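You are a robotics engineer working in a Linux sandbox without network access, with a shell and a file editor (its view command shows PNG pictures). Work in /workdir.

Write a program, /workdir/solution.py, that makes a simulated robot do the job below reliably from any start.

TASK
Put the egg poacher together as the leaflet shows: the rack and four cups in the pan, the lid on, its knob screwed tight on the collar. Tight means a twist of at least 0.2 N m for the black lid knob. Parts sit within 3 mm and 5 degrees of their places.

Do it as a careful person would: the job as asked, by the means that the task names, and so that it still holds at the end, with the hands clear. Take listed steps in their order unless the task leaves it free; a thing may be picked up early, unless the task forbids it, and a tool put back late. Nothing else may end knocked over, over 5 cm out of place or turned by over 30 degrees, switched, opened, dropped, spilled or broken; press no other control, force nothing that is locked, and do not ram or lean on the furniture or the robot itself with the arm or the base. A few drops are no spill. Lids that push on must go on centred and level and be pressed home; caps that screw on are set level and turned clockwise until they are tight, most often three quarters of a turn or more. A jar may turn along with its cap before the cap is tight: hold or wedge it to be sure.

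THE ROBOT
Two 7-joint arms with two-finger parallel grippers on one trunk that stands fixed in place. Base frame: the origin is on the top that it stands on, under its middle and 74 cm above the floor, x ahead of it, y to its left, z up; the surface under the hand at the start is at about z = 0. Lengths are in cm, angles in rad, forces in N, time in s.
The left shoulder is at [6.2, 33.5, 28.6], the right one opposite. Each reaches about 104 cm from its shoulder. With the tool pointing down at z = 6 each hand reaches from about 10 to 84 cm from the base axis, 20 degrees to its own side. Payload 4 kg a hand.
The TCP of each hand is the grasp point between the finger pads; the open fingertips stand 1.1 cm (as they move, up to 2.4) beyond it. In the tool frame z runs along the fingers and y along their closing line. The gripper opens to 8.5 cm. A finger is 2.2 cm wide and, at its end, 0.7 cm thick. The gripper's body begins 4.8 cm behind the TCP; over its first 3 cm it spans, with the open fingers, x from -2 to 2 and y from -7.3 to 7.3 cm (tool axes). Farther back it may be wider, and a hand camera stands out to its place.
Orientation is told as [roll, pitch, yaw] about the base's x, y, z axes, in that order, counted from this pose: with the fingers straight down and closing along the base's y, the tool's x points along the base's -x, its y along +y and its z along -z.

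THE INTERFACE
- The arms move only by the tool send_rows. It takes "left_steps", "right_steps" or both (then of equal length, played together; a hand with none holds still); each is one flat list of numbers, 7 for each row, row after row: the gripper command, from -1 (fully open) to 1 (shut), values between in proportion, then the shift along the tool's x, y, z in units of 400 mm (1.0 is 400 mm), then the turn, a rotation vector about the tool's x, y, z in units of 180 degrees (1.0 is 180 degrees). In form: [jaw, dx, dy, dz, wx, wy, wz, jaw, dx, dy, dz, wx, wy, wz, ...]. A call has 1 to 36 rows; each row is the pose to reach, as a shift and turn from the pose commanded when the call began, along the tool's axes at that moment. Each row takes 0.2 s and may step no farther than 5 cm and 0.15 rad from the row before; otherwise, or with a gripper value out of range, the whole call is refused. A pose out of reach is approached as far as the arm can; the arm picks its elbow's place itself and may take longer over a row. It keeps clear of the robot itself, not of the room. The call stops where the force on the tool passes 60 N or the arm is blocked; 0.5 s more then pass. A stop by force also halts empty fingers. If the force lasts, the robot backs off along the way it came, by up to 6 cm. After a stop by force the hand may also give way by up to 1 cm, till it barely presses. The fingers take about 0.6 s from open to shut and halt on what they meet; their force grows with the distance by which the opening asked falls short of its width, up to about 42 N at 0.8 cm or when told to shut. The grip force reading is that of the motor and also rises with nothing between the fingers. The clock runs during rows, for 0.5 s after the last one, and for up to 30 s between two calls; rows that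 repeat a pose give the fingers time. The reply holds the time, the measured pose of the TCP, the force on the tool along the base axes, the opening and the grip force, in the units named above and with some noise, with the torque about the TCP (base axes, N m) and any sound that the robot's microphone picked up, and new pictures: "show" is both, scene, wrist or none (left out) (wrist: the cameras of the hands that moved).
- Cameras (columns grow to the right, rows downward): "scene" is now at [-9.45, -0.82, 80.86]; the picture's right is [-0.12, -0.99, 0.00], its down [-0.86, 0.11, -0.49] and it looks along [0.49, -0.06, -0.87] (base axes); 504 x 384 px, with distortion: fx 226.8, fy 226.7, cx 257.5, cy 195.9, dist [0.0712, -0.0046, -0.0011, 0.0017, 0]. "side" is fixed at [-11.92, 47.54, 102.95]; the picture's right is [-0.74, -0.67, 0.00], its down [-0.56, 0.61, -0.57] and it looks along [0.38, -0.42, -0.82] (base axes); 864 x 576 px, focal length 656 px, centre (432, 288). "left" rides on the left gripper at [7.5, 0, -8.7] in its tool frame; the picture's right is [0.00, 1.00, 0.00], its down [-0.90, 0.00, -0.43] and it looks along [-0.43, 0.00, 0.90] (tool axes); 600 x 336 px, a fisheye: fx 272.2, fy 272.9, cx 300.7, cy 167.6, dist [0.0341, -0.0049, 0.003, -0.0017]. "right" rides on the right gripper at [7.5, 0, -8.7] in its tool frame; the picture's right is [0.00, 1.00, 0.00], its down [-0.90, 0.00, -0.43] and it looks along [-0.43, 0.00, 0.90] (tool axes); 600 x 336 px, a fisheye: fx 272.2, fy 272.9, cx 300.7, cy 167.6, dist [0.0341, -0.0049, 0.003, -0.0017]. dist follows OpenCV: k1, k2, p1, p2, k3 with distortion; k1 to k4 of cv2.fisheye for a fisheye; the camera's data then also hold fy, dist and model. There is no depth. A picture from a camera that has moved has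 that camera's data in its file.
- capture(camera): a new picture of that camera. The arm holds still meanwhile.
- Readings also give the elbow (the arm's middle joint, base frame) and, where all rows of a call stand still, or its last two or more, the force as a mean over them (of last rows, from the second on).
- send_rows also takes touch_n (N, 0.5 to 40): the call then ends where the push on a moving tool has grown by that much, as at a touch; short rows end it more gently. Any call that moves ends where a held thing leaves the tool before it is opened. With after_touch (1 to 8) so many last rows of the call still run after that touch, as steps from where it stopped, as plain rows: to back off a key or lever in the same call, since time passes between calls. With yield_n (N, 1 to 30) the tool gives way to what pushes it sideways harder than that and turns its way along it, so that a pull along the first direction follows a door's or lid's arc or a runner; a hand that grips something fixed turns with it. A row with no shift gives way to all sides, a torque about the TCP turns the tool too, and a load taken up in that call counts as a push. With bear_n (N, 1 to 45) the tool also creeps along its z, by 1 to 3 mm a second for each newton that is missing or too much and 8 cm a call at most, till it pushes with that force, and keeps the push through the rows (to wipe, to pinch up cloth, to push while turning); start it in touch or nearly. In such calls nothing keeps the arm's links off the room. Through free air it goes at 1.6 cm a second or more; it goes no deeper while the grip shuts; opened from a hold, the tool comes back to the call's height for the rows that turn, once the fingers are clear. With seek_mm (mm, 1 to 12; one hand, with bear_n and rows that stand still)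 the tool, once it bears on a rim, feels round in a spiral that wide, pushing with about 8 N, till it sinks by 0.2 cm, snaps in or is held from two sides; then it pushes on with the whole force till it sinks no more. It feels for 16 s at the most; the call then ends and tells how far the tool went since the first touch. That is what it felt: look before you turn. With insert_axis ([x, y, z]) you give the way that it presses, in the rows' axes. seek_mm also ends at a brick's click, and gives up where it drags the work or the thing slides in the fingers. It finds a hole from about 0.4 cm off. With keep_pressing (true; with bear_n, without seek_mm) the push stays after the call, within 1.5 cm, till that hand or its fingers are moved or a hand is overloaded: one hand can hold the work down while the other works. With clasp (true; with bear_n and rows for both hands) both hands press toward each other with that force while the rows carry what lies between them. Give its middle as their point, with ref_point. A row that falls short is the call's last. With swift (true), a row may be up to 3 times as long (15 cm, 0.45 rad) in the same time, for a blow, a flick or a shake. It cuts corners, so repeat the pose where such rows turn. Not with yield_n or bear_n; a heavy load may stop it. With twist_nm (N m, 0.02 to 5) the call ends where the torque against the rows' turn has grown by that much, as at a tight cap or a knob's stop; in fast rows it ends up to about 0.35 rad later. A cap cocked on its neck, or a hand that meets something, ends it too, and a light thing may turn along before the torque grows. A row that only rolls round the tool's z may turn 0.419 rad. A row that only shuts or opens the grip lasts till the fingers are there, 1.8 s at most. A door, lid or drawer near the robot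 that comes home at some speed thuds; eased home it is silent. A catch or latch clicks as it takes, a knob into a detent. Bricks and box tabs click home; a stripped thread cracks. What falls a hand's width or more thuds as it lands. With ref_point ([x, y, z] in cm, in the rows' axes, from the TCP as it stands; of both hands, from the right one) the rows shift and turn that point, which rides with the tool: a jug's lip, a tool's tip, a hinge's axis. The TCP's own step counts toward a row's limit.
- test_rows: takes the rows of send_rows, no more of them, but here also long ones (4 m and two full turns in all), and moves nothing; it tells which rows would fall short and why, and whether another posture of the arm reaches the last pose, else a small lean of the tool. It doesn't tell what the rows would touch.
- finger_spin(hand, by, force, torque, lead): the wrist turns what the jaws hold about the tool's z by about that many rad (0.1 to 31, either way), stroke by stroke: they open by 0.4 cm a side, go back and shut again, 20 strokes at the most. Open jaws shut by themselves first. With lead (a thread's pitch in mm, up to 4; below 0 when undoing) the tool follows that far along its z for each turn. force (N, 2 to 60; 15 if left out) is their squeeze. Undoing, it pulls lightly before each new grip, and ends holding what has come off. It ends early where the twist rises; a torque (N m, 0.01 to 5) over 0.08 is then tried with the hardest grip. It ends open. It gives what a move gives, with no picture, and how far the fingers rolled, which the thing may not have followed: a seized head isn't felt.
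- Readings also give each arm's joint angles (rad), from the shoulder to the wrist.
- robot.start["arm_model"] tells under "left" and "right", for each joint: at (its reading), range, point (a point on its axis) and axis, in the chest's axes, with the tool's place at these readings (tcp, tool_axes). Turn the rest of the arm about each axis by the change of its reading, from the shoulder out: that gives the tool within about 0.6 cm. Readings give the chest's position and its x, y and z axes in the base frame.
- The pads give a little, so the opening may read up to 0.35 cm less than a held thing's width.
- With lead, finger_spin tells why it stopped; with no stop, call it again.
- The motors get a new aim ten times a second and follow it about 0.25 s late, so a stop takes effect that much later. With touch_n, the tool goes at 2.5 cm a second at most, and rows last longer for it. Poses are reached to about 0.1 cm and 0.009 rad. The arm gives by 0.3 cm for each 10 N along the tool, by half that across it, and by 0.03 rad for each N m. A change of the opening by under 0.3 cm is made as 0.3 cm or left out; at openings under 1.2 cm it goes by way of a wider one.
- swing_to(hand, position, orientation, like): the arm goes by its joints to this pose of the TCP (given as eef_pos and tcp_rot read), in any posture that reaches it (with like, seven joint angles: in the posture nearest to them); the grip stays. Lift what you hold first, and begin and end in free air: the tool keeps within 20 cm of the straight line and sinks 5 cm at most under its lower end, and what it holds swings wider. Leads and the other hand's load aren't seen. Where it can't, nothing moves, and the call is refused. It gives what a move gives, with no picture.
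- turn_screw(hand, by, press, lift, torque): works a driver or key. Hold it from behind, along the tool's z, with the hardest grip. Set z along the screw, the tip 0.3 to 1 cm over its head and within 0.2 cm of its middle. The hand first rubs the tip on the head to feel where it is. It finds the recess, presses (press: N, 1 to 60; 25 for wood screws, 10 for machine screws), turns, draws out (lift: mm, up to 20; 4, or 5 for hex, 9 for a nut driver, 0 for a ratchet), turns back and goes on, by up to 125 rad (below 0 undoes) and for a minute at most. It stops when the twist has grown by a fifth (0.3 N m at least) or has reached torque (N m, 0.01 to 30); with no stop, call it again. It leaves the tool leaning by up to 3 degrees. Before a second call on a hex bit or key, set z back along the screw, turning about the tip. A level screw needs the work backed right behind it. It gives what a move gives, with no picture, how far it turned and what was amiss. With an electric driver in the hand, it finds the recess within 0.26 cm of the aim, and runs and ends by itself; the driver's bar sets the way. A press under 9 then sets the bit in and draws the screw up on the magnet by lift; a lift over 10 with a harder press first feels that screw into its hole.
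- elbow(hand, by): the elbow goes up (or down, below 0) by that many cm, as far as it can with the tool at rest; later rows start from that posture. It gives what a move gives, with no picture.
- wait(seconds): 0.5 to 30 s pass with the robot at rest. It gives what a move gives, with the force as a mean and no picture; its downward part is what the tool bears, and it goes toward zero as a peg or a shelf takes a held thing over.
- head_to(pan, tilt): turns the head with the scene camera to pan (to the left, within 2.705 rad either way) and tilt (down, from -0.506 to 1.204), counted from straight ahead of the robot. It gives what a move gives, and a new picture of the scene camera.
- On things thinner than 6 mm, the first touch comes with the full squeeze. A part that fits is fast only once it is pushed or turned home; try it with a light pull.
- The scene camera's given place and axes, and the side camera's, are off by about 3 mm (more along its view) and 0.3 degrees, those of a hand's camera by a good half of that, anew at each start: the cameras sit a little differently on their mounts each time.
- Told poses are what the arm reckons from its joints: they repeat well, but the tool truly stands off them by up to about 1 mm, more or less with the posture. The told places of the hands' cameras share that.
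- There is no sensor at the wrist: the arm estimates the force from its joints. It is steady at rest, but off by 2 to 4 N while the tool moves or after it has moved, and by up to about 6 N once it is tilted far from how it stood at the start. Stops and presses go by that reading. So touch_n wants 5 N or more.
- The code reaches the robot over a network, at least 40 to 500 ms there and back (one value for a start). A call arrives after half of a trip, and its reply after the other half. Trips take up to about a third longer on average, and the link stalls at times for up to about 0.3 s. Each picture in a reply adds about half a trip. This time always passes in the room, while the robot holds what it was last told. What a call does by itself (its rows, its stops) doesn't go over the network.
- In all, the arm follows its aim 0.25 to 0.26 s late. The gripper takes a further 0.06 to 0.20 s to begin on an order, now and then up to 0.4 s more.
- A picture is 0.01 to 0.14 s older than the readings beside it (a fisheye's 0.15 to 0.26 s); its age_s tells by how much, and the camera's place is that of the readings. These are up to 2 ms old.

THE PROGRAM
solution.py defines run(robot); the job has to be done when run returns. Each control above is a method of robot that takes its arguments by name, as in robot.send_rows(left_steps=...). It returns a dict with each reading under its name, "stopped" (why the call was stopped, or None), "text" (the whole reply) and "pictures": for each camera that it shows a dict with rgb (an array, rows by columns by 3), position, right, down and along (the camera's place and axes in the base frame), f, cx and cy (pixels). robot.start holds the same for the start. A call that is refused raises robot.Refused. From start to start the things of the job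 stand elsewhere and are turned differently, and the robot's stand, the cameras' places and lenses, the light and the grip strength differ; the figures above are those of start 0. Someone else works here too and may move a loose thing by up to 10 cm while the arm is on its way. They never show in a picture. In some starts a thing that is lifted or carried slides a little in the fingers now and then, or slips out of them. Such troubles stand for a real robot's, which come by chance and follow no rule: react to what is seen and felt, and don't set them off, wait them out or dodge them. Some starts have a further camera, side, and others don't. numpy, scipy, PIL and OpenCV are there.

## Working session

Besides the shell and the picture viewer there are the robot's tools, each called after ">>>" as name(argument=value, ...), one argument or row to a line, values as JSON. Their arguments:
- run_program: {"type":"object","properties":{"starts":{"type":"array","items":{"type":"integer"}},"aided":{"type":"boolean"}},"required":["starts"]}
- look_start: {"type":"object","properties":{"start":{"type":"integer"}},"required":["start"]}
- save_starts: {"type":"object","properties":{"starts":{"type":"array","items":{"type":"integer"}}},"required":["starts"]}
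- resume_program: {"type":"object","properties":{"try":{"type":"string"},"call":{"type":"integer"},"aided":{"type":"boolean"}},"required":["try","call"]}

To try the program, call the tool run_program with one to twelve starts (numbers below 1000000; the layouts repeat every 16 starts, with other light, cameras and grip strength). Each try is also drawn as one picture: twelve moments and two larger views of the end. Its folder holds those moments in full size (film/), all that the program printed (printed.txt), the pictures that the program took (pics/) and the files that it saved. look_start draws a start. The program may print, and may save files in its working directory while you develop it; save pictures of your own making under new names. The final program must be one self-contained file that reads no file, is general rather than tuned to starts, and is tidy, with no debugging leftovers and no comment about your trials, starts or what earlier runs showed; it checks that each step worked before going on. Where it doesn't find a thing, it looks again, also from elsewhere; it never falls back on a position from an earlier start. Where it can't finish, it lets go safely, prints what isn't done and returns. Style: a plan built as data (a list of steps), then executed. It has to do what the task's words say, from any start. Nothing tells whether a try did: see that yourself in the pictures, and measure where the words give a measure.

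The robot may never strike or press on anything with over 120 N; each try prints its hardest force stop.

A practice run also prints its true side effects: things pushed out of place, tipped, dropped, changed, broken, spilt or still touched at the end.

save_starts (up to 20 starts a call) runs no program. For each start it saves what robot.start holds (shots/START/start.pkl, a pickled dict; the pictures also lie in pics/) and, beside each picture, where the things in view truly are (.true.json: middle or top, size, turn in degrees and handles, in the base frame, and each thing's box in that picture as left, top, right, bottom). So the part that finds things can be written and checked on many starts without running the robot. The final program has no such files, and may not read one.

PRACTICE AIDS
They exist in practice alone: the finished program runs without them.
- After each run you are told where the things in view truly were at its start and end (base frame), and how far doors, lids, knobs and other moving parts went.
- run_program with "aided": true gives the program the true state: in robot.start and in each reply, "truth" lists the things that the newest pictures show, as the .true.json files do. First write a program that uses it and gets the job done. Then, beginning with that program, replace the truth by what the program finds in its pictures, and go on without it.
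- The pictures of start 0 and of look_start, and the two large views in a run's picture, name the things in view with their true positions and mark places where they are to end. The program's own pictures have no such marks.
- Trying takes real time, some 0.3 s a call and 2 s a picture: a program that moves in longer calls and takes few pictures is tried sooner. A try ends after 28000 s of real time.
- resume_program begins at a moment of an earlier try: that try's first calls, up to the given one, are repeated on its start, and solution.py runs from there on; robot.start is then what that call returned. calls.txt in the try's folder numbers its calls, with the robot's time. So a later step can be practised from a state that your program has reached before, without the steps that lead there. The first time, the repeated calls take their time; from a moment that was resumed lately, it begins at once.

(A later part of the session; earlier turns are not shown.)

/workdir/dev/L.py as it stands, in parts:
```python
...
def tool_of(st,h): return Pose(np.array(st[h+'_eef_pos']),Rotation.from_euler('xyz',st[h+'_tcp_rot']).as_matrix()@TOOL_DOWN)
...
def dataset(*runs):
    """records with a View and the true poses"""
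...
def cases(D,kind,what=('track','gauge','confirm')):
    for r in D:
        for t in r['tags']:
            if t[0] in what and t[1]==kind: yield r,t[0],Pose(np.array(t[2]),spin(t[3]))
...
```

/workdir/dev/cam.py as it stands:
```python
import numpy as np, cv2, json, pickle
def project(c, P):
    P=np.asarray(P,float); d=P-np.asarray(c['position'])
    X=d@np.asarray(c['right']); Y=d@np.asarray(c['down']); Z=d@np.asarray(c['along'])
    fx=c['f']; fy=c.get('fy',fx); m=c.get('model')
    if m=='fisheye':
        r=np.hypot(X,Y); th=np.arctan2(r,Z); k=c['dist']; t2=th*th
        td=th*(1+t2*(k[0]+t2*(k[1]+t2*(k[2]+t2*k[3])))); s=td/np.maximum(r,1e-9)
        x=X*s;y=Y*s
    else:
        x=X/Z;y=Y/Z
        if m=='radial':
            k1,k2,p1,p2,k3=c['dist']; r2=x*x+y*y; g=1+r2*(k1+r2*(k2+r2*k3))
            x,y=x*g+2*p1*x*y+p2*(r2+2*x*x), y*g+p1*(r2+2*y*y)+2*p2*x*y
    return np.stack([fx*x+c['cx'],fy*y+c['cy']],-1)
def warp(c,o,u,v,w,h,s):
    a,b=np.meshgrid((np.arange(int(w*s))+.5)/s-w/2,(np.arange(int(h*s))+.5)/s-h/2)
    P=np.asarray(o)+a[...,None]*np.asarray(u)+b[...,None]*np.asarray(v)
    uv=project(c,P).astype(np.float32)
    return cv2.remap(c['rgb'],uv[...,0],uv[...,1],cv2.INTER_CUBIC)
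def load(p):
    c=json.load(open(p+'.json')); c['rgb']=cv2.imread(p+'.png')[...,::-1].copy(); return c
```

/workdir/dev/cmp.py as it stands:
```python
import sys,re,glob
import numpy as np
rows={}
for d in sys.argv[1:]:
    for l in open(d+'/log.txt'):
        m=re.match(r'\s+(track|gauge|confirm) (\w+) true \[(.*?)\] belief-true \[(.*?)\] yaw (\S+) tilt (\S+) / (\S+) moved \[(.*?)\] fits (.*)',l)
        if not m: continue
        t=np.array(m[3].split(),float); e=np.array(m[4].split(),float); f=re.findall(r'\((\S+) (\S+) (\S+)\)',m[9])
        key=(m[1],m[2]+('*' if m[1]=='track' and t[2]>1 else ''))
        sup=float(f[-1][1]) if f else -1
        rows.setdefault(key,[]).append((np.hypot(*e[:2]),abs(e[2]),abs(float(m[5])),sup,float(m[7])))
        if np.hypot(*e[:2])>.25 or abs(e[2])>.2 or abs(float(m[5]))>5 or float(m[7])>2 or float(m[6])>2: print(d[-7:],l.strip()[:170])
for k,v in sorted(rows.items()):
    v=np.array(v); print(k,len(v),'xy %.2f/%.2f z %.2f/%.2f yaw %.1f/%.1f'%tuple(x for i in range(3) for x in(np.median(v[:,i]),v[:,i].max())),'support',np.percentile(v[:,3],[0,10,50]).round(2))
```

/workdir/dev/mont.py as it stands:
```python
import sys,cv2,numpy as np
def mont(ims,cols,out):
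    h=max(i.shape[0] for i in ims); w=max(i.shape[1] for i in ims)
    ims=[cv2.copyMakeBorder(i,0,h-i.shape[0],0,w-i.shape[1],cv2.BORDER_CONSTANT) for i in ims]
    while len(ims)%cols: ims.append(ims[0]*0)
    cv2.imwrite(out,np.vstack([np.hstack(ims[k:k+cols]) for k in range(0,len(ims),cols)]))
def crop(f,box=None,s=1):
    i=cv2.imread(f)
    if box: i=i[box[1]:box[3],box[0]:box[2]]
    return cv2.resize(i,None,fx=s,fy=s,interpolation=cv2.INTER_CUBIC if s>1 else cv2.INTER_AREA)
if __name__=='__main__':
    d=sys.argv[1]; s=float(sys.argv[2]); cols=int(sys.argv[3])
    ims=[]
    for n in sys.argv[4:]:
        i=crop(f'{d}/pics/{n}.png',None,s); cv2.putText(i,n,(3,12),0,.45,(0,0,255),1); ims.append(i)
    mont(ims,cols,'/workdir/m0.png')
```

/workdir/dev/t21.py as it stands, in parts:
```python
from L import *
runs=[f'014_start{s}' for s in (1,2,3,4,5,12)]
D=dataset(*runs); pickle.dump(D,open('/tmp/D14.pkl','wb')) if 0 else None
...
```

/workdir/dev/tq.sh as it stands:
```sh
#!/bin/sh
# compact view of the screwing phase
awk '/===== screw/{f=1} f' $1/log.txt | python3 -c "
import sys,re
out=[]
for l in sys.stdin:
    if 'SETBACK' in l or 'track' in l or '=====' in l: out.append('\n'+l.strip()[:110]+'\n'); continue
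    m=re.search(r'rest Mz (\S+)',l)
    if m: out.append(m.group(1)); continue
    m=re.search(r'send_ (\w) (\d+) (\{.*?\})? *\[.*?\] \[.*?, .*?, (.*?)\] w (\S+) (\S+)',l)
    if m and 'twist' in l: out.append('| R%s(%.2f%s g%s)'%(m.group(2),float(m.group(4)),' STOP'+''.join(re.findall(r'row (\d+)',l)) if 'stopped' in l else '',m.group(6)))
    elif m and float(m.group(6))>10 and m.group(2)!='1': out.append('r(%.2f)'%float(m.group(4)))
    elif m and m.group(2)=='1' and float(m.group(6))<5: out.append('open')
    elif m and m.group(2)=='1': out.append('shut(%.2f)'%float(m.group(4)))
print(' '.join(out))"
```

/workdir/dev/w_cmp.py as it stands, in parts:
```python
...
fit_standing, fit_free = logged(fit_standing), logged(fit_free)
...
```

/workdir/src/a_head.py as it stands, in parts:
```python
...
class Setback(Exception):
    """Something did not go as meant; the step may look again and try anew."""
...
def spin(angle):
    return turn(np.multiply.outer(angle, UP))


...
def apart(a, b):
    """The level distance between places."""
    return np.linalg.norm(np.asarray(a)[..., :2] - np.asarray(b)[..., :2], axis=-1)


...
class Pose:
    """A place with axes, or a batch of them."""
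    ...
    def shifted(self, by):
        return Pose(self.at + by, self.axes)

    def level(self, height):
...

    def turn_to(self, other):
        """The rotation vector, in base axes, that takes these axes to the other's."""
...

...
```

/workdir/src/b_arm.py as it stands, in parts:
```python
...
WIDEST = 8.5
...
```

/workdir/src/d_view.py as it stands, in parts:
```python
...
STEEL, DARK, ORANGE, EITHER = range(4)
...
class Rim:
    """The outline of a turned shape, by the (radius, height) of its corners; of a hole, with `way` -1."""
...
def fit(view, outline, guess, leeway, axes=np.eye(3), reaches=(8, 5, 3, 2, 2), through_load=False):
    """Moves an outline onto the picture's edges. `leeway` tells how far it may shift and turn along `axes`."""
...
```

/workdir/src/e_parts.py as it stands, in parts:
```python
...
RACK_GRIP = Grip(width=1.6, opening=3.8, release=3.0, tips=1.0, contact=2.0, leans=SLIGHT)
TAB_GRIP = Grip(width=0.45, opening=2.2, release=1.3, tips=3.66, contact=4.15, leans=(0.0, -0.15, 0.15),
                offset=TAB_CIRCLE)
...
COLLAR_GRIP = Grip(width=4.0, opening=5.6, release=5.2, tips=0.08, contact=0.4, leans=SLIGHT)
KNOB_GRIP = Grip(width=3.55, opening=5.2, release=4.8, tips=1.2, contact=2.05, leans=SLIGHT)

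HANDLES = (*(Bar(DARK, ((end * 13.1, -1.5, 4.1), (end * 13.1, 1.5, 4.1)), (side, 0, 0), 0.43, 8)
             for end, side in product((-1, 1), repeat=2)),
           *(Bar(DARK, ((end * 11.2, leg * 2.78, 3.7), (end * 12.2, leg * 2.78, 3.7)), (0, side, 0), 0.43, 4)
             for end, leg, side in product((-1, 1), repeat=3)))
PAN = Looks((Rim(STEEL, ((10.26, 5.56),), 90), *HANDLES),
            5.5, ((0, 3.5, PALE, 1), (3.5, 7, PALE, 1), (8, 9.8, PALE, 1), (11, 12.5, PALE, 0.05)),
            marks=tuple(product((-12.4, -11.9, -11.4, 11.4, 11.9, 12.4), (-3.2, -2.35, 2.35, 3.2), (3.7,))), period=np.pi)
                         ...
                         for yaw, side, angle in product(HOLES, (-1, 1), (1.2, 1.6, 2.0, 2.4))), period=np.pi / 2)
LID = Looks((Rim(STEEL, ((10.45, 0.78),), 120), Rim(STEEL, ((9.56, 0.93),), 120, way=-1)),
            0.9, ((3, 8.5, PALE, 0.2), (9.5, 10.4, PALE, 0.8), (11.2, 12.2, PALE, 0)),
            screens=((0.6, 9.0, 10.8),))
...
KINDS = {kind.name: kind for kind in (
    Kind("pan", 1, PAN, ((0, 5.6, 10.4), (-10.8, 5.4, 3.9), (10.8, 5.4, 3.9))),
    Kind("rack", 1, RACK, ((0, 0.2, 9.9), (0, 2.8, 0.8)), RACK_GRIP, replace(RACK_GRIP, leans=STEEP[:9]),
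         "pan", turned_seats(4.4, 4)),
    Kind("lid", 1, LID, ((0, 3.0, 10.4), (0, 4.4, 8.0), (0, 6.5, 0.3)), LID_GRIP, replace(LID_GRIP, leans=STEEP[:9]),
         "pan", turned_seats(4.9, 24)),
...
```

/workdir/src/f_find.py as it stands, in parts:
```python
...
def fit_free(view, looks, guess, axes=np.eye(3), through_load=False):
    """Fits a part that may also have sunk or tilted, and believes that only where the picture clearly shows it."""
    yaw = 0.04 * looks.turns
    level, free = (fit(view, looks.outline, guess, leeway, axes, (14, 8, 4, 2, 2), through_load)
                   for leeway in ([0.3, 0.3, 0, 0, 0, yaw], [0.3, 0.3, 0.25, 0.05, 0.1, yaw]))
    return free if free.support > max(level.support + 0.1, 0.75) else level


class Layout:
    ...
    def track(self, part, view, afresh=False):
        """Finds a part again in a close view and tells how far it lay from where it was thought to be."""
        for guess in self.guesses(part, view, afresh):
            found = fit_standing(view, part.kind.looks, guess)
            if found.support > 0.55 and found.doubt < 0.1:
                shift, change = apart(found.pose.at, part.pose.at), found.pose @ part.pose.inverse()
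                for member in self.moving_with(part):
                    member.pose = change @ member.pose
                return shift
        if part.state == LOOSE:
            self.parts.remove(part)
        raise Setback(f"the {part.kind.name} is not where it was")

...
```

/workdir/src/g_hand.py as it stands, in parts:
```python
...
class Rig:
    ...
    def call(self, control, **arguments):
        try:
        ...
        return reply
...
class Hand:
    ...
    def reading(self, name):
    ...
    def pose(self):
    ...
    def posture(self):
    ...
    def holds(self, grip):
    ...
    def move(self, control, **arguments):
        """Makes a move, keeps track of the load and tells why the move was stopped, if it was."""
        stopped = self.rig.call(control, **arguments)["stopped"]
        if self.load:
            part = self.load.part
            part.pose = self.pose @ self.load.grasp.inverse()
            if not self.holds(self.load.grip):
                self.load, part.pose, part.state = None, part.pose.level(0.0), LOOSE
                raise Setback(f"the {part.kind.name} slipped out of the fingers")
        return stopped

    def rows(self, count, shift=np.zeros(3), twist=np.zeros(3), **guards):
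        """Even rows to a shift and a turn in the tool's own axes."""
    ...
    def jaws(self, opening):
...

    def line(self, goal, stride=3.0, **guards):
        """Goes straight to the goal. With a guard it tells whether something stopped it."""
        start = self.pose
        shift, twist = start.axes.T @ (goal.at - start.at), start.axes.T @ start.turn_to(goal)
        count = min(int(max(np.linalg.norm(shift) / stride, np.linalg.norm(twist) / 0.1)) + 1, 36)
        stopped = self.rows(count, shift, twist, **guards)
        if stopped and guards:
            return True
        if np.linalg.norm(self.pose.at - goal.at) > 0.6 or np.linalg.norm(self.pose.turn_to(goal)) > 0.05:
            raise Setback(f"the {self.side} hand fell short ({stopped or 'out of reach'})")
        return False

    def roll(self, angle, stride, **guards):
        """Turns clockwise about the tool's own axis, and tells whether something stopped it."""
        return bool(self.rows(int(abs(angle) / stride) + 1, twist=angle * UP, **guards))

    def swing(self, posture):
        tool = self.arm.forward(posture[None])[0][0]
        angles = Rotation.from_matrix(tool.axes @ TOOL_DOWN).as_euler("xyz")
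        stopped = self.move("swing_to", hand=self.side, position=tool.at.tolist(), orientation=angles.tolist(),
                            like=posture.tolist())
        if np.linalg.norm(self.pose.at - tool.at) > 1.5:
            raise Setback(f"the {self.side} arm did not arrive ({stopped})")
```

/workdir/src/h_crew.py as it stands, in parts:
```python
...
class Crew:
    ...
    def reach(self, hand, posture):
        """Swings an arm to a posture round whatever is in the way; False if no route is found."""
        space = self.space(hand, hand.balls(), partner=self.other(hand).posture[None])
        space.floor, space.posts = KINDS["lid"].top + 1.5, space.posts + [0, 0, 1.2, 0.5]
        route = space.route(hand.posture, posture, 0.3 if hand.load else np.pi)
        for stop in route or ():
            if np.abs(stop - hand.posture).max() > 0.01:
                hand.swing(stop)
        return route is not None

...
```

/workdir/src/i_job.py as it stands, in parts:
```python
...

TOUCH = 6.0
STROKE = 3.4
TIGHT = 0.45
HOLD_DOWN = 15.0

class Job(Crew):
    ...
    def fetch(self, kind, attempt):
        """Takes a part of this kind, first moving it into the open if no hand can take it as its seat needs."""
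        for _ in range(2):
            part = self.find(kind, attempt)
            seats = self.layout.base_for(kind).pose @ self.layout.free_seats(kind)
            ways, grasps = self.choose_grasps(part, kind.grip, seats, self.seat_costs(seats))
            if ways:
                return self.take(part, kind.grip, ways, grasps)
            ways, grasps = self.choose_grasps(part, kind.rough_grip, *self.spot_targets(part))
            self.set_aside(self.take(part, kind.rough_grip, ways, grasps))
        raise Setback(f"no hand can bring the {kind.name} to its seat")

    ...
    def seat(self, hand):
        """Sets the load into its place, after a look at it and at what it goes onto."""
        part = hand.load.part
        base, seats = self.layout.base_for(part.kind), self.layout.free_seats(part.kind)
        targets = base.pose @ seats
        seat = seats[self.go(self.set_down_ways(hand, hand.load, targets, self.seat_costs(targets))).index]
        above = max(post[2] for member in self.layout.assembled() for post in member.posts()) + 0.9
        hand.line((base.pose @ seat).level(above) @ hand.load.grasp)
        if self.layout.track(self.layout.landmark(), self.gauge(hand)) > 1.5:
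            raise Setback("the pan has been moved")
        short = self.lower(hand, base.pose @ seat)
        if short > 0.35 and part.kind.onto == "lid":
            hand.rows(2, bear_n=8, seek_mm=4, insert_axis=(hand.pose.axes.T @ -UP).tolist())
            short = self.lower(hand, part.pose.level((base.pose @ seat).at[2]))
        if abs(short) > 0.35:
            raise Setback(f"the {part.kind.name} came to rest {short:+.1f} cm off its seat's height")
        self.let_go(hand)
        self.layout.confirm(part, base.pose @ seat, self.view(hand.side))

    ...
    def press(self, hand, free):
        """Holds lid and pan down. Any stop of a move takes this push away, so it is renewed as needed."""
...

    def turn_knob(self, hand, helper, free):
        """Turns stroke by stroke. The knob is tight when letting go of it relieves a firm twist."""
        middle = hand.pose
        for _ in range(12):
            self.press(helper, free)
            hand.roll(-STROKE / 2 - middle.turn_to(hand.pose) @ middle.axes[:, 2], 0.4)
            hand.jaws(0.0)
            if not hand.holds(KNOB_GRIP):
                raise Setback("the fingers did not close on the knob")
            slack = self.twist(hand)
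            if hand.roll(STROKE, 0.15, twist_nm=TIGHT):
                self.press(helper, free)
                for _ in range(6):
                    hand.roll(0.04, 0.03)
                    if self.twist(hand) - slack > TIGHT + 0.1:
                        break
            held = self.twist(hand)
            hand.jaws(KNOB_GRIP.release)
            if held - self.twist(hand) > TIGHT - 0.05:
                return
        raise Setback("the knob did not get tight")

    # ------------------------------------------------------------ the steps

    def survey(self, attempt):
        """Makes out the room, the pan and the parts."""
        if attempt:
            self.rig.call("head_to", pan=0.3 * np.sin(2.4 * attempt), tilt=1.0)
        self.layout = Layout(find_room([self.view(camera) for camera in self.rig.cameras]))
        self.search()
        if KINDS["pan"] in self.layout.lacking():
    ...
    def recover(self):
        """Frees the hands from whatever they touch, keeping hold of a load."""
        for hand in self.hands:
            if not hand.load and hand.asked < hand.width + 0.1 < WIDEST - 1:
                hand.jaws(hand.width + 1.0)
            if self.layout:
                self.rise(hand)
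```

View /workdir/m0.png

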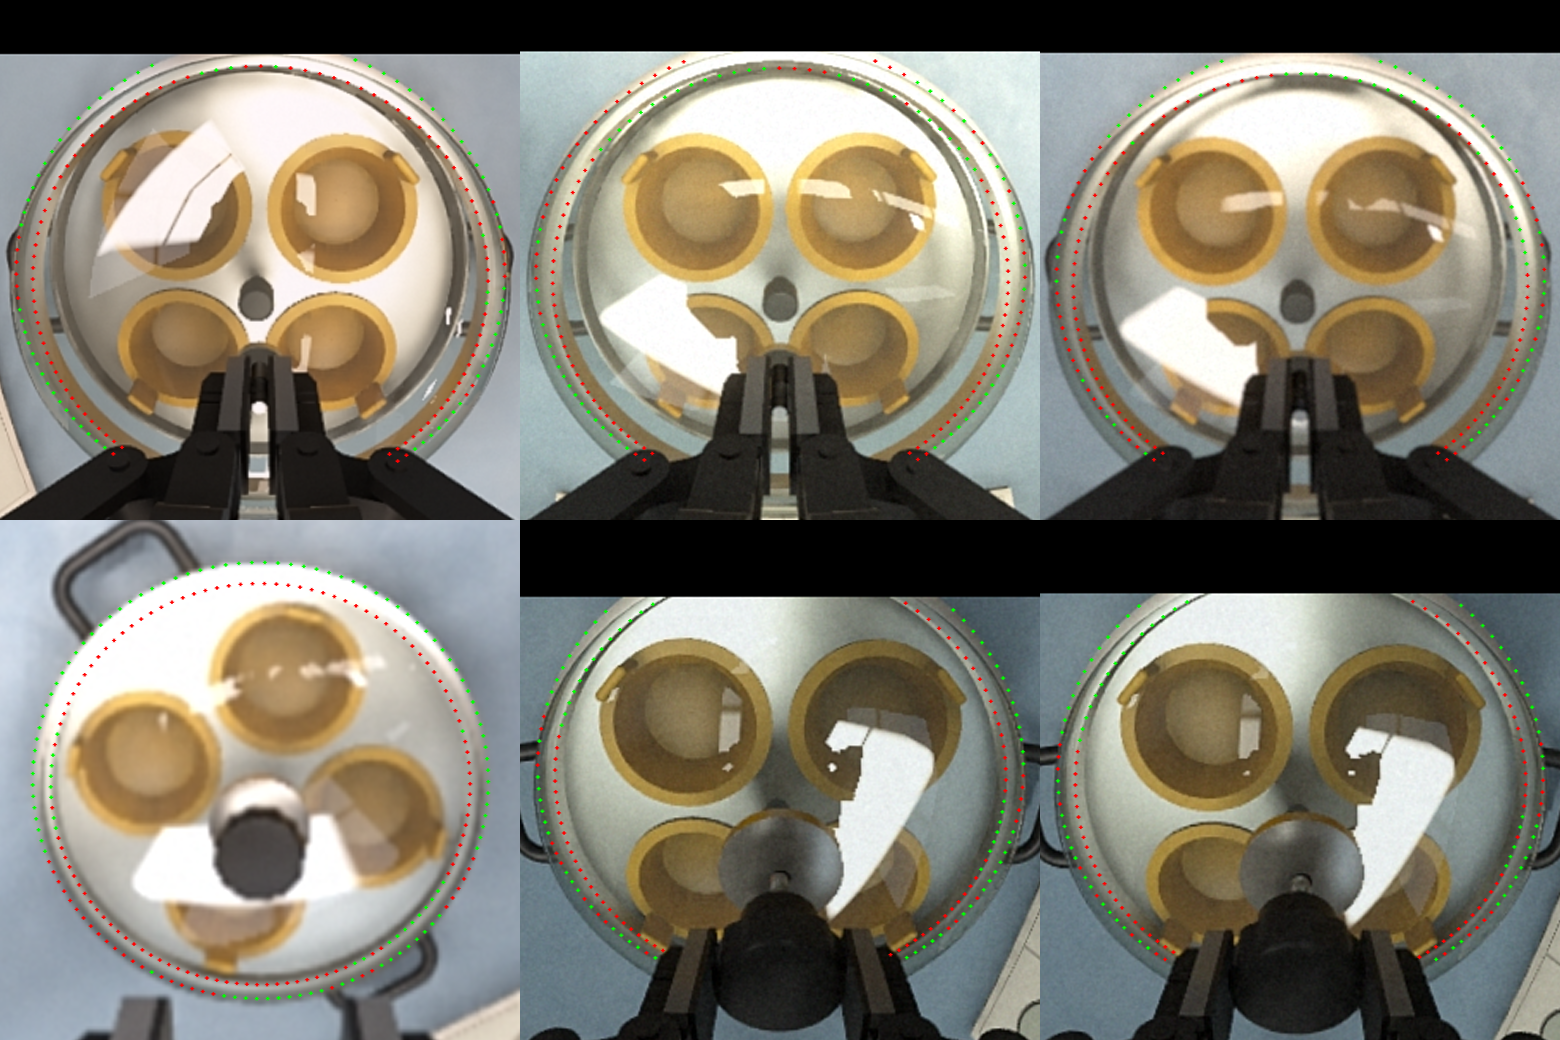

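```bash
cd /workdir/dev && cat > t22.py <<'EOF'
from L import *
runs=[f'014_start{s}' for s in (1,2,3,4,5,12)]
D=dataset(*runs)
rng=np.random.default_rng(0)
V={'both':LID.outline,'outer':LID.outline[:1],'inner30':(LID.outline[0],replace(LID.outline[1],count=30))}
for name,o in V.items():
    lk=replace(LID,outline=o); R={}
    for r,what,p in cases(D,'lid'):
        g=p.shifted(np.r_[rng.normal(0,.15,2),0]); g.at[2]={'gauge':g.at[2]+.03}.get(what,4.9 if p.at[2]>1 else 0)
        f=fit_free(r['view'],lk,g,tool_of(r['state'],r['cam']).axes,True) if what=='gauge' else fit_free(r['view'],lk,g) if what=='confirm' else fit_standing(r['view'],lk,g)
        R.setdefault((what,p.at[2]>4),[]).append((apart(f.pose.at,p.at),abs(f.pose.at[2]-p.at[2]),f.pose.tilt,f.support,f.doubt))
    for k,v in sorted(R.items()):
        v=np.array(v); print(name,k,len(v),'xy',np.percentile(v[:,0],[50,100]),'z',v[:,1].max().round(2),'tilt',v[:,2].max().round(3),'sup',np.percentile(v[:,3],[0,10,50]),'doubt',v[:,4].max().round(2))
# handles only under a seated lid
R=[]
for r,what,p in cases(D,'lid',('track','confirm')):
    if p.at[2]<1: continue
    t=[t for k,t in r['true'] if k=='pan'][0]; tp=Pose(np.array([*t['centre'][:2],0]),spin(np.radians(t['yaw'])))
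    fl=fit_standing(r['view'],replace(LID,outline=V['outer']),p.level(4.9))
    fp=fit_standing(r['view'],replace(PAN,outline=HANDLES),Pose(fl.pose.at*[1,1,0],tp.axes))
    R.append((*(fl.pose.at-fp.pose.at-(p.at-tp.at))[:2],fp.shown,fp.support,fp.doubt,r['view'].eye.at[2]))
R=np.array(R); print(R[R[:,2]>.6])
EOF
python3 t22.py
```

```text
both ('confirm', np.True_) 6 xy [0.13 0.19] z 0.05 tilt 0.0 sup [0.55 0.57 0.69] doubt 0.02
both ('gauge', np.False_) 6 xy [0.12 0.2 ] z 0.15 tilt 0.008 sup [0.82 0.86 0.91] doubt 0.02
both ('gauge', np.True_) 6 xy [0.08 0.19] z 0.03 tilt 0.0 sup [0.44 0.44 0.53] doubt 0.02
both ('track', np.False_) 12 xy [0.12 0.21] z 0.05 tilt 0.0 sup [0.92 0.92 0.94] doubt 0.02
both ('track', np.True_) 41 xy [0.11 0.37] z 0.05 tilt 0.0 sup [0.46 0.51 0.66] doubt 0.03
outer ('confirm', np.True_) 6 xy [0.14 0.18] z 0.16 tilt 0.022 sup [0.83 0.84 0.89] doubt 0.04
outer ('gauge', np.False_) 6 xy [0.11 0.19] z 0.18 tilt 0.009 sup [0.78 0.8  0.84] doubt 0.03
outer ('gauge', np.True_) 6 xy [0.08 0.13] z 0.03 tilt 0.0 sup [0.7  0.74 0.82] doubt 0.02
outer ('track', np.False_) 12 xy [0.12 0.23] z 0.05 tilt 0.0 sup [0.83 0.84 0.89] doubt 0.03
outer ('track', np.True_) 41 xy [0.11 0.35] z 0.05 tilt 0.0 sup [0.54 0.72 0.85] doubt 0.04
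inner30 ('confirm', np.True_) 6 xy [0.13 0.18] z 0.05 tilt 0.0 sup [0.71 0.73 0.79] doubt 0.02
inner30 ('gauge', np.False_) 6 xy [0.1  0.19] z 0.16 tilt 0.005 sup [0.82 0.84 0.86] doubt 0.03
inner30 ('gauge', np.True_) 6 xy [0.08 0.12] z 0.03 tilt 0.0 sup [0.61 0.62 0.7 ] doubt 0.02
inner30 ('track', np.False_) 12 xy [0.12 0.22] z 0.05 tilt 0.0 sup [0.87 0.87 0.91] doubt 0.03
inner30 ('track', np.True_) 41 xy [0.1  0.19] z 0.05 tilt 0.0 sup [0.61 0.66 0.79] doubt 0.03
[[-0.07 -0.07  1.    0.92  0.03 26.78]
 [-0.07 -0.07  1.    0.89  0.03 22.44]
 [-0.05 -0.09  0.69  0.89  0.03 24.18]
 [-0.01 -0.06  1.    0.97  0.03 28.77]
 [ 0.05 -0.07  1.    0.94  0.04 43.93]
 [-0.04 -0.05  1.    0.97  0.03 28.75]
 [-0.07  0.02  1.    1.    0.04 39.23]
 [-0.05 -0.03  1.    0.97  0.03 28.73]
 [-0.03  0.02  1.    0.92  0.03 26.48]
 [-0.01  0.11  1.    0.88  0.04 23.13]
 [-0.01  0.12  1.    0.91  0.04 22.79]
 [-0.01  0.11  1.    0.89  0.04 22.75]
 [-0.07  0.05  1.    1.    0.05 43.46]
 [-0.04  0.1   1.    0.89  0.03 23.95]
 [ 0.    0.09  1.    0.98  0.04 43.71]
 [-0.04  0.03  1.    1.    0.04 38.76]
 [-0.04  0.01  1.    0.97  0.03 28.28]
 [-0.01  0.01  1.    0.94  0.02 26.92]
 [ 0.02  0.02  0.94  0.92  0.03 23.5 ]
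 [-0.    0.03  1.    0.94  0.02 25.82]
 [ 0.02  0.02  0.94  0.93  0.04 43.6 ]
 [ 0.04  0.06  1.    0.97  0.03 38.8 ]
 [-0.01  0.02  1.    0.97  0.02 28.35]
 [-0.05  0.07  1.    0.92  0.04 26.38]
 [-0.07  0.01  1.    0.94  0.03 26.7 ]
 [-0.04  0.09  0.72  0.74  0.04 23.46]
 [-0.05  0.05  0.8   0.8   0.04 28.57]
 [ 0.07  0.04  1.    1.    0.04 43.9 ]
 [-0.07  0.    0.62  0.82  0.04 28.75]
 [-0.1   0.07  0.95  0.95  0.04 39.03]
 [-0.04  0.01  0.91  0.95  0.03 28.49]
 [-0.02  0.09  1.    0.95  0.03 27.05]
 [-0.07 -0.01  1.    0.88  0.03 24.03]
 [-0.06  0.02  1.    0.88  0.03 23.97]
 [-0.05  0.    1.    0.89  0.03 23.86]
 [-0.05 -0.11  1.    1.    0.04 44.05]
 [-0.01 -0.04  1.    1.    0.03 39.36]
 [ 0.01 -0.06  1.    0.92  0.02 24.88]
 [-0.07  0.04  0.77  0.92  0.04 29.01]]
```

```bash
cd /workdir && python3 - <<'EOF'
import re
def sub(f,a,b):
    s=open(f).read(); assert s.count(a)==1,(f,a,s.count(a)); open(f,'w').write(s.replace(a,b))
sub('src/e_parts.py',"Rim(STEEL, ((9.56, 0.93),), 120, way=-1))","Rim(STEEL, ((9.56, 0.93),), 30, way=-1))")
sub('src/e_parts.py',"release=1.3, tips=3.66, contact=4.15","release=1.3, tips=3.15, contact=3.9")
sub('src/e_parts.py',"release=4.8, tips=1.2, contact=2.05","release=4.8, tips=0.6, contact=2.05")
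sub('src/f_find.py',"if found.support > 0.55 and found.doubt < 0.1:","if found.support > 0.52 and found.doubt < 0.1:")
sub('src/f_find.py','''    level, free = (fit(view, looks.outline, guess, leeway, axes, (14, 8, 4, 2, 2), through_load)
                   for leeway in ([0.3, 0.3, 0, 0, 0, yaw], [0.3, 0.3, 0.25, 0.05, 0.1, yaw]))
    return free if free.support > max(level.support + 0.1, 0.75) else level
''','''    level, free = (fit(view, looks.outline, guess, leeway, axes, (14, 8, 4, 2, 2), through_load)
                   for leeway in ([0.3, 0.3, 0, 0, 0, yaw], [0.3, 0.3, 0.5, 0.03, 0.1, yaw]))
    return free if free.support > max(level.support + 0.1, 0.68) else level
''')
sub('src/g_hand.py','''        """Makes a move, keeps track of the load and tells why the move was stopped, if it was."""
        stopped = self.rig.call(control, **arguments)["stopped"]
''','''        """Makes a move, keeps track of the load and tells why the move was stopped, if it met something."""
        stopped = self.rig.call(control, **arguments)["stopped"] or ""
''')
sub('src/g_hand.py','''out of the fingers")
        return stopped
''','''out of the fingers")
        return "" if "left the tool" in stopped else stopped
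''')
s=open('src/g_hand.py').read()
a=s.index("    def line(self"); b=s.index("    def roll(self")
s=s[:a]+'''    def line(self, goal, stride=3.0, **guards):
        """Goes straight to the goal. With a guard it tells whether something stopped it."""
        for _ in range(3):
            start = self.pose
            shift, twist = start.axes.T @ (goal.at - start.at), start.axes.T @ start.turn_to(goal)
            count = min(int(max(np.linalg.norm(shift) / stride, np.linalg.norm(twist) / 0.1)) + 1, 36)
            stopped = self.rows(count, shift, twist, **guards)
            if stopped and guards:
                return True
            if np.linalg.norm(self.pose.at - goal.at) < 0.6 and np.linalg.norm(self.pose.turn_to(goal)) < 0.05:
                return False
            if stopped:
                break
        raise Setback(f"the {self.side} hand fell short ({stopped or 'out of reach'})")

'''+s[b:]
a=s.index('        stopped = self.move("swing_to"')
s=s[:a]+'''        for _ in range(2):
            stopped = self.move("swing_to", hand=self.side, position=tool.at.tolist(), orientation=angles.tolist(),
                                like=posture.tolist())
            if np.linalg.norm(self.pose.at - tool.at) < 1.5 and np.linalg.norm(self.pose.turn_to(tool)) < 0.1:
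                return
            if stopped:
                break
        raise Setback(f"the {self.side} arm did not arrive ({stopped or 'out of reach'})")
'''
open('src/g_hand.py','w').write(s)
sub('src/h_crew.py',"if np.abs(stop - hand.posture).max() > 0.01:","if np.abs(stop - hand.posture).max() > 0.06:")
s=open('src/i_job.py').read()
a=s.index("    def turn_knob("); b=s.index("    # ------------------------------------------------------------ the steps")
s=s[:a]+'''    def turn_knob(self, hand, helper, free):
        """Turns stroke by stroke. The knob is tight when it stops a second stroke too and bears a firm twist."""
        middle, idle, stops = hand.pose, [], 0
        for _ in range(14):
            self.press(helper, free)
            hand.roll(-STROKE / 2 - middle.turn_to(hand.pose) @ middle.axes[:, 2], 0.4)
            hand.jaws(0.0)
            if not hand.holds(KNOB_GRIP):
                raise Setback("the fingers did not close on the knob")
            idle.append(self.twist(hand))
            stops = stops + 1 if hand.roll(STROKE, 0.15, twist_nm=STOP_TWIST) else 0
            borne = []
            if stops > 1:
                self.press(helper, free)
                for _ in range(4):
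                    hand.roll(0.04, 0.03)
                    borne.append(self.twist(hand))
            hand.jaws(KNOB_GRIP.release)
            idle.append(self.twist(hand))
            if borne and np.mean(borne[1:]) - np.mean(idle) > TIGHT:
                return
            if stops > 4:
                break
        raise Setback("the knob did not get tight")

'''+s[b:]
s=s.replace("TIGHT = 0.45\n","STOP_TWIST = 0.45\nTIGHT = 0.28\n")
s=s.replace('''            if not hand.load and hand.asked < hand.width + 0.1 < WIDEST - 1:
                hand.jaws(hand.width + 1.0)''','''            if not hand.load and hand.reading("grasp_force") > 3:
                hand.jaws(hand.width + 1.2)''')
open('src/i_job.py','w').write(s)
EOF
cd dev && cat > t23.py <<'EOF'
from L import *
D=dataset(*[f'014_start{s}' for s in (1,2,3,4,5,12)])
for kind in KINDS:
    R=[]
    for r,what,p in cases(D,kind,('gauge',)):
        v=r['view']; g=v.held.pose; ax=tool_of(r['state'],r['cam']).axes
        f=fit_free(v,KINDS[kind].looks,g,ax,True)
        tl=[t['tilt'] for k,t in r['true'] if k==kind and apart(t['centre'],p.at)<.1][0]
        e=f.pose.at-p.at; R.append((np.hypot(*e[:2]),abs(e[2]),f.support))
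        if abs(g.at[2]-p.at[2])>.18 or abs(e[2])>.18 or f.pose.tilt>.03 or f.support<.6: print(kind,r['run'],r['n'],'before',g.at-p.at,'after',e,'tilt',round(np.degrees(f.pose.tilt),1),tl,'sup',round(f.support,2))
    if R: print(kind,np.percentile(R,[50,100],axis=0).ravel())
EOF
python3 t23.py
```

```text
rack [0.08 0.03 0.89 0.15 0.08 0.97]
lid 014_start3 191 before [-0.09 -0.1   0.25] after [-0.1   0.09  0.25] tilt 0.2 0 sup 0.43
lid 014_start12 249 before [ 0.06 -0.16 -0.01] after [ 0.05 -0.05 -0.01] tilt 0.1 0 sup 0.54
lid [0.08 0.06 0.8  0.19 0.25 0.92]
cup 014_start1 143 before [-0.07  0.02  0.28] after [0.1  0.02 0.26] tilt 0.2 1 sup 0.91
cup 014_start1 172 before [0.14 0.06 0.78] after [-0.04 -0.03  0.03] tilt 1.0 1 sup 0.91
cup 014_start1 181 before [0.02 0.12 0.26] after [0.01 0.1  0.26] tilt 0.3 2 sup 0.88
cup 014_start2 74 before [0.07 0.15 0.29] after [0.18 0.14 0.3 ] tilt 0.4 0 sup 0.91
cup 014_start2 129 before [ 0.1  -0.07 -0.  ] after [0.13 0.03 0.21] tilt 1.1 1 sup 0.96
cup 014_start3 74 before [-0.01  0.05  0.53] after [-0.04  0.07  0.04] tilt 1.1 1 sup 0.95
cup 014_start5 176 before [-0.05  0.09 -0.02] after [-0.12  0.2  -0.2 ] tilt 2.0 0 sup 0.91
cup 014_start12 194 before [ 0.04 -0.07  0.02] after [ 0.09 -0.01  0.05] tilt 0.0 0 sup 0.44
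cup [0.1  0.03 0.96 0.24 0.3  1.  ]
collar [0.09 0.01 0.94 0.16 0.05 1.  ]
knob 014_start1 262 before [ 0.06 -0.03 -0.05] after [ 0.04 -0.04 -0.03] tilt 0.0 0 sup 0.48
knob 014_start1 291 before [0.08 0.11 0.19] after [0.13 0.16 0.19] tilt 0.1 1 sup 0.95
knob 014_start2 245 before [-0.1  -0.02  0.02] after [-0.15  0.15  0.25] tilt 1.6 1 sup 0.94
knob 014_start2 251 before [-0.13  0.08  0.23] after [-0.13  0.1   0.23] tilt 0.1 2 sup 0.9
knob 014_start2 284 before [-0.04 -0.15 -0.01] after [0.03 0.05 0.21] tilt 1.5 0 sup 0.89
knob 014_start2 289 before [-0.02  0.04  0.18] after [-0.02  0.12  0.18] tilt 0.2 2 sup 0.91
knob 014_start3 252 before [-0.06 -0.01 -0.26] after [-0.15  0.02  0.04] tilt 1.4 7 sup 0.76
knob [0.12 0.03 0.95 0.27 0.25 1.  ]
```

```bash
cd /workdir && sed -i 's/if short > 0.35 and part.kind.onto == "lid":/if short > SEATED and part.kind.onto == "lid":/; s/if abs(short) > 0.35:/if abs(short) > SEATED:/; s/^TOUCH = 6.0/TOUCH = 6.0\nSEATED = 0.48/' src/i_job.py && (cd dev && python3 fake.py 6 12) && ./build.sh dev/w_log.py dev/w_cmp.py
```

```text
6 The egg poacher is put together.
   sim 620s cpu 16s swings 48 l2.8 r2.4 l0.7 l0.7 l0.4 [rack 0.00] l0.7 l1.0 r0.8 r0.6 r1.5 [cup 0.00] r1.3 r0.5 r0.6 [cup 0.00] r0.6 r0.9 r0.3 [cup* 0.30] r0.3 r0.1 r0.8 [cup 0.00] r1.2 r0.4 r0.6 r0.6 l0.9 l0.7 [cup* 0.00] l1.4 l0.1 l0.4 [cup 0.00] l0.8 l1.0 r0.9 r0.3 [lid 0.00] r1.0 r0.9 l0.6 l0.6 l0.1 [collar 0.00] l0.4 l1.4 l1.5 l1.9 [knob* 0.60] l0.8 l0.8 [knob 0.00] l0.9 l2.0 r0.9 r1.3 l1.5
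12 The egg poacher is put together.
   sim 625s cpu 17s swings 45 l2.8 r2.4 l0.7 l0.7 l0.8 [rack 0.00] l0.8 l0.9 l0.4 [cup 0.15] l1.1 l0.7 l0.4 [cup* 0.15] l0.4 l0.3 l0.8 [cup 0.00] l1.0 l1.4 l1.0 r1.1 r0.8 [cup* 0.15] r1.5 r0.2 r1.0 [cup 0.00] r2.9 r0.9 r1.3 r1.0 l0.5 l0.8 [cup* 0.60] l0.8 l0.6 l1.1 [cup 0.00] l1.2 l1.3 l0.2 [lid 0.00] l1.2 l0.7 l0.3 [collar 0.00] l0.7 l0.6 l1.4 [knob 0.15] l0.7 l1.4 r1.0 r1.5 l1.5
1624 solution.py
```

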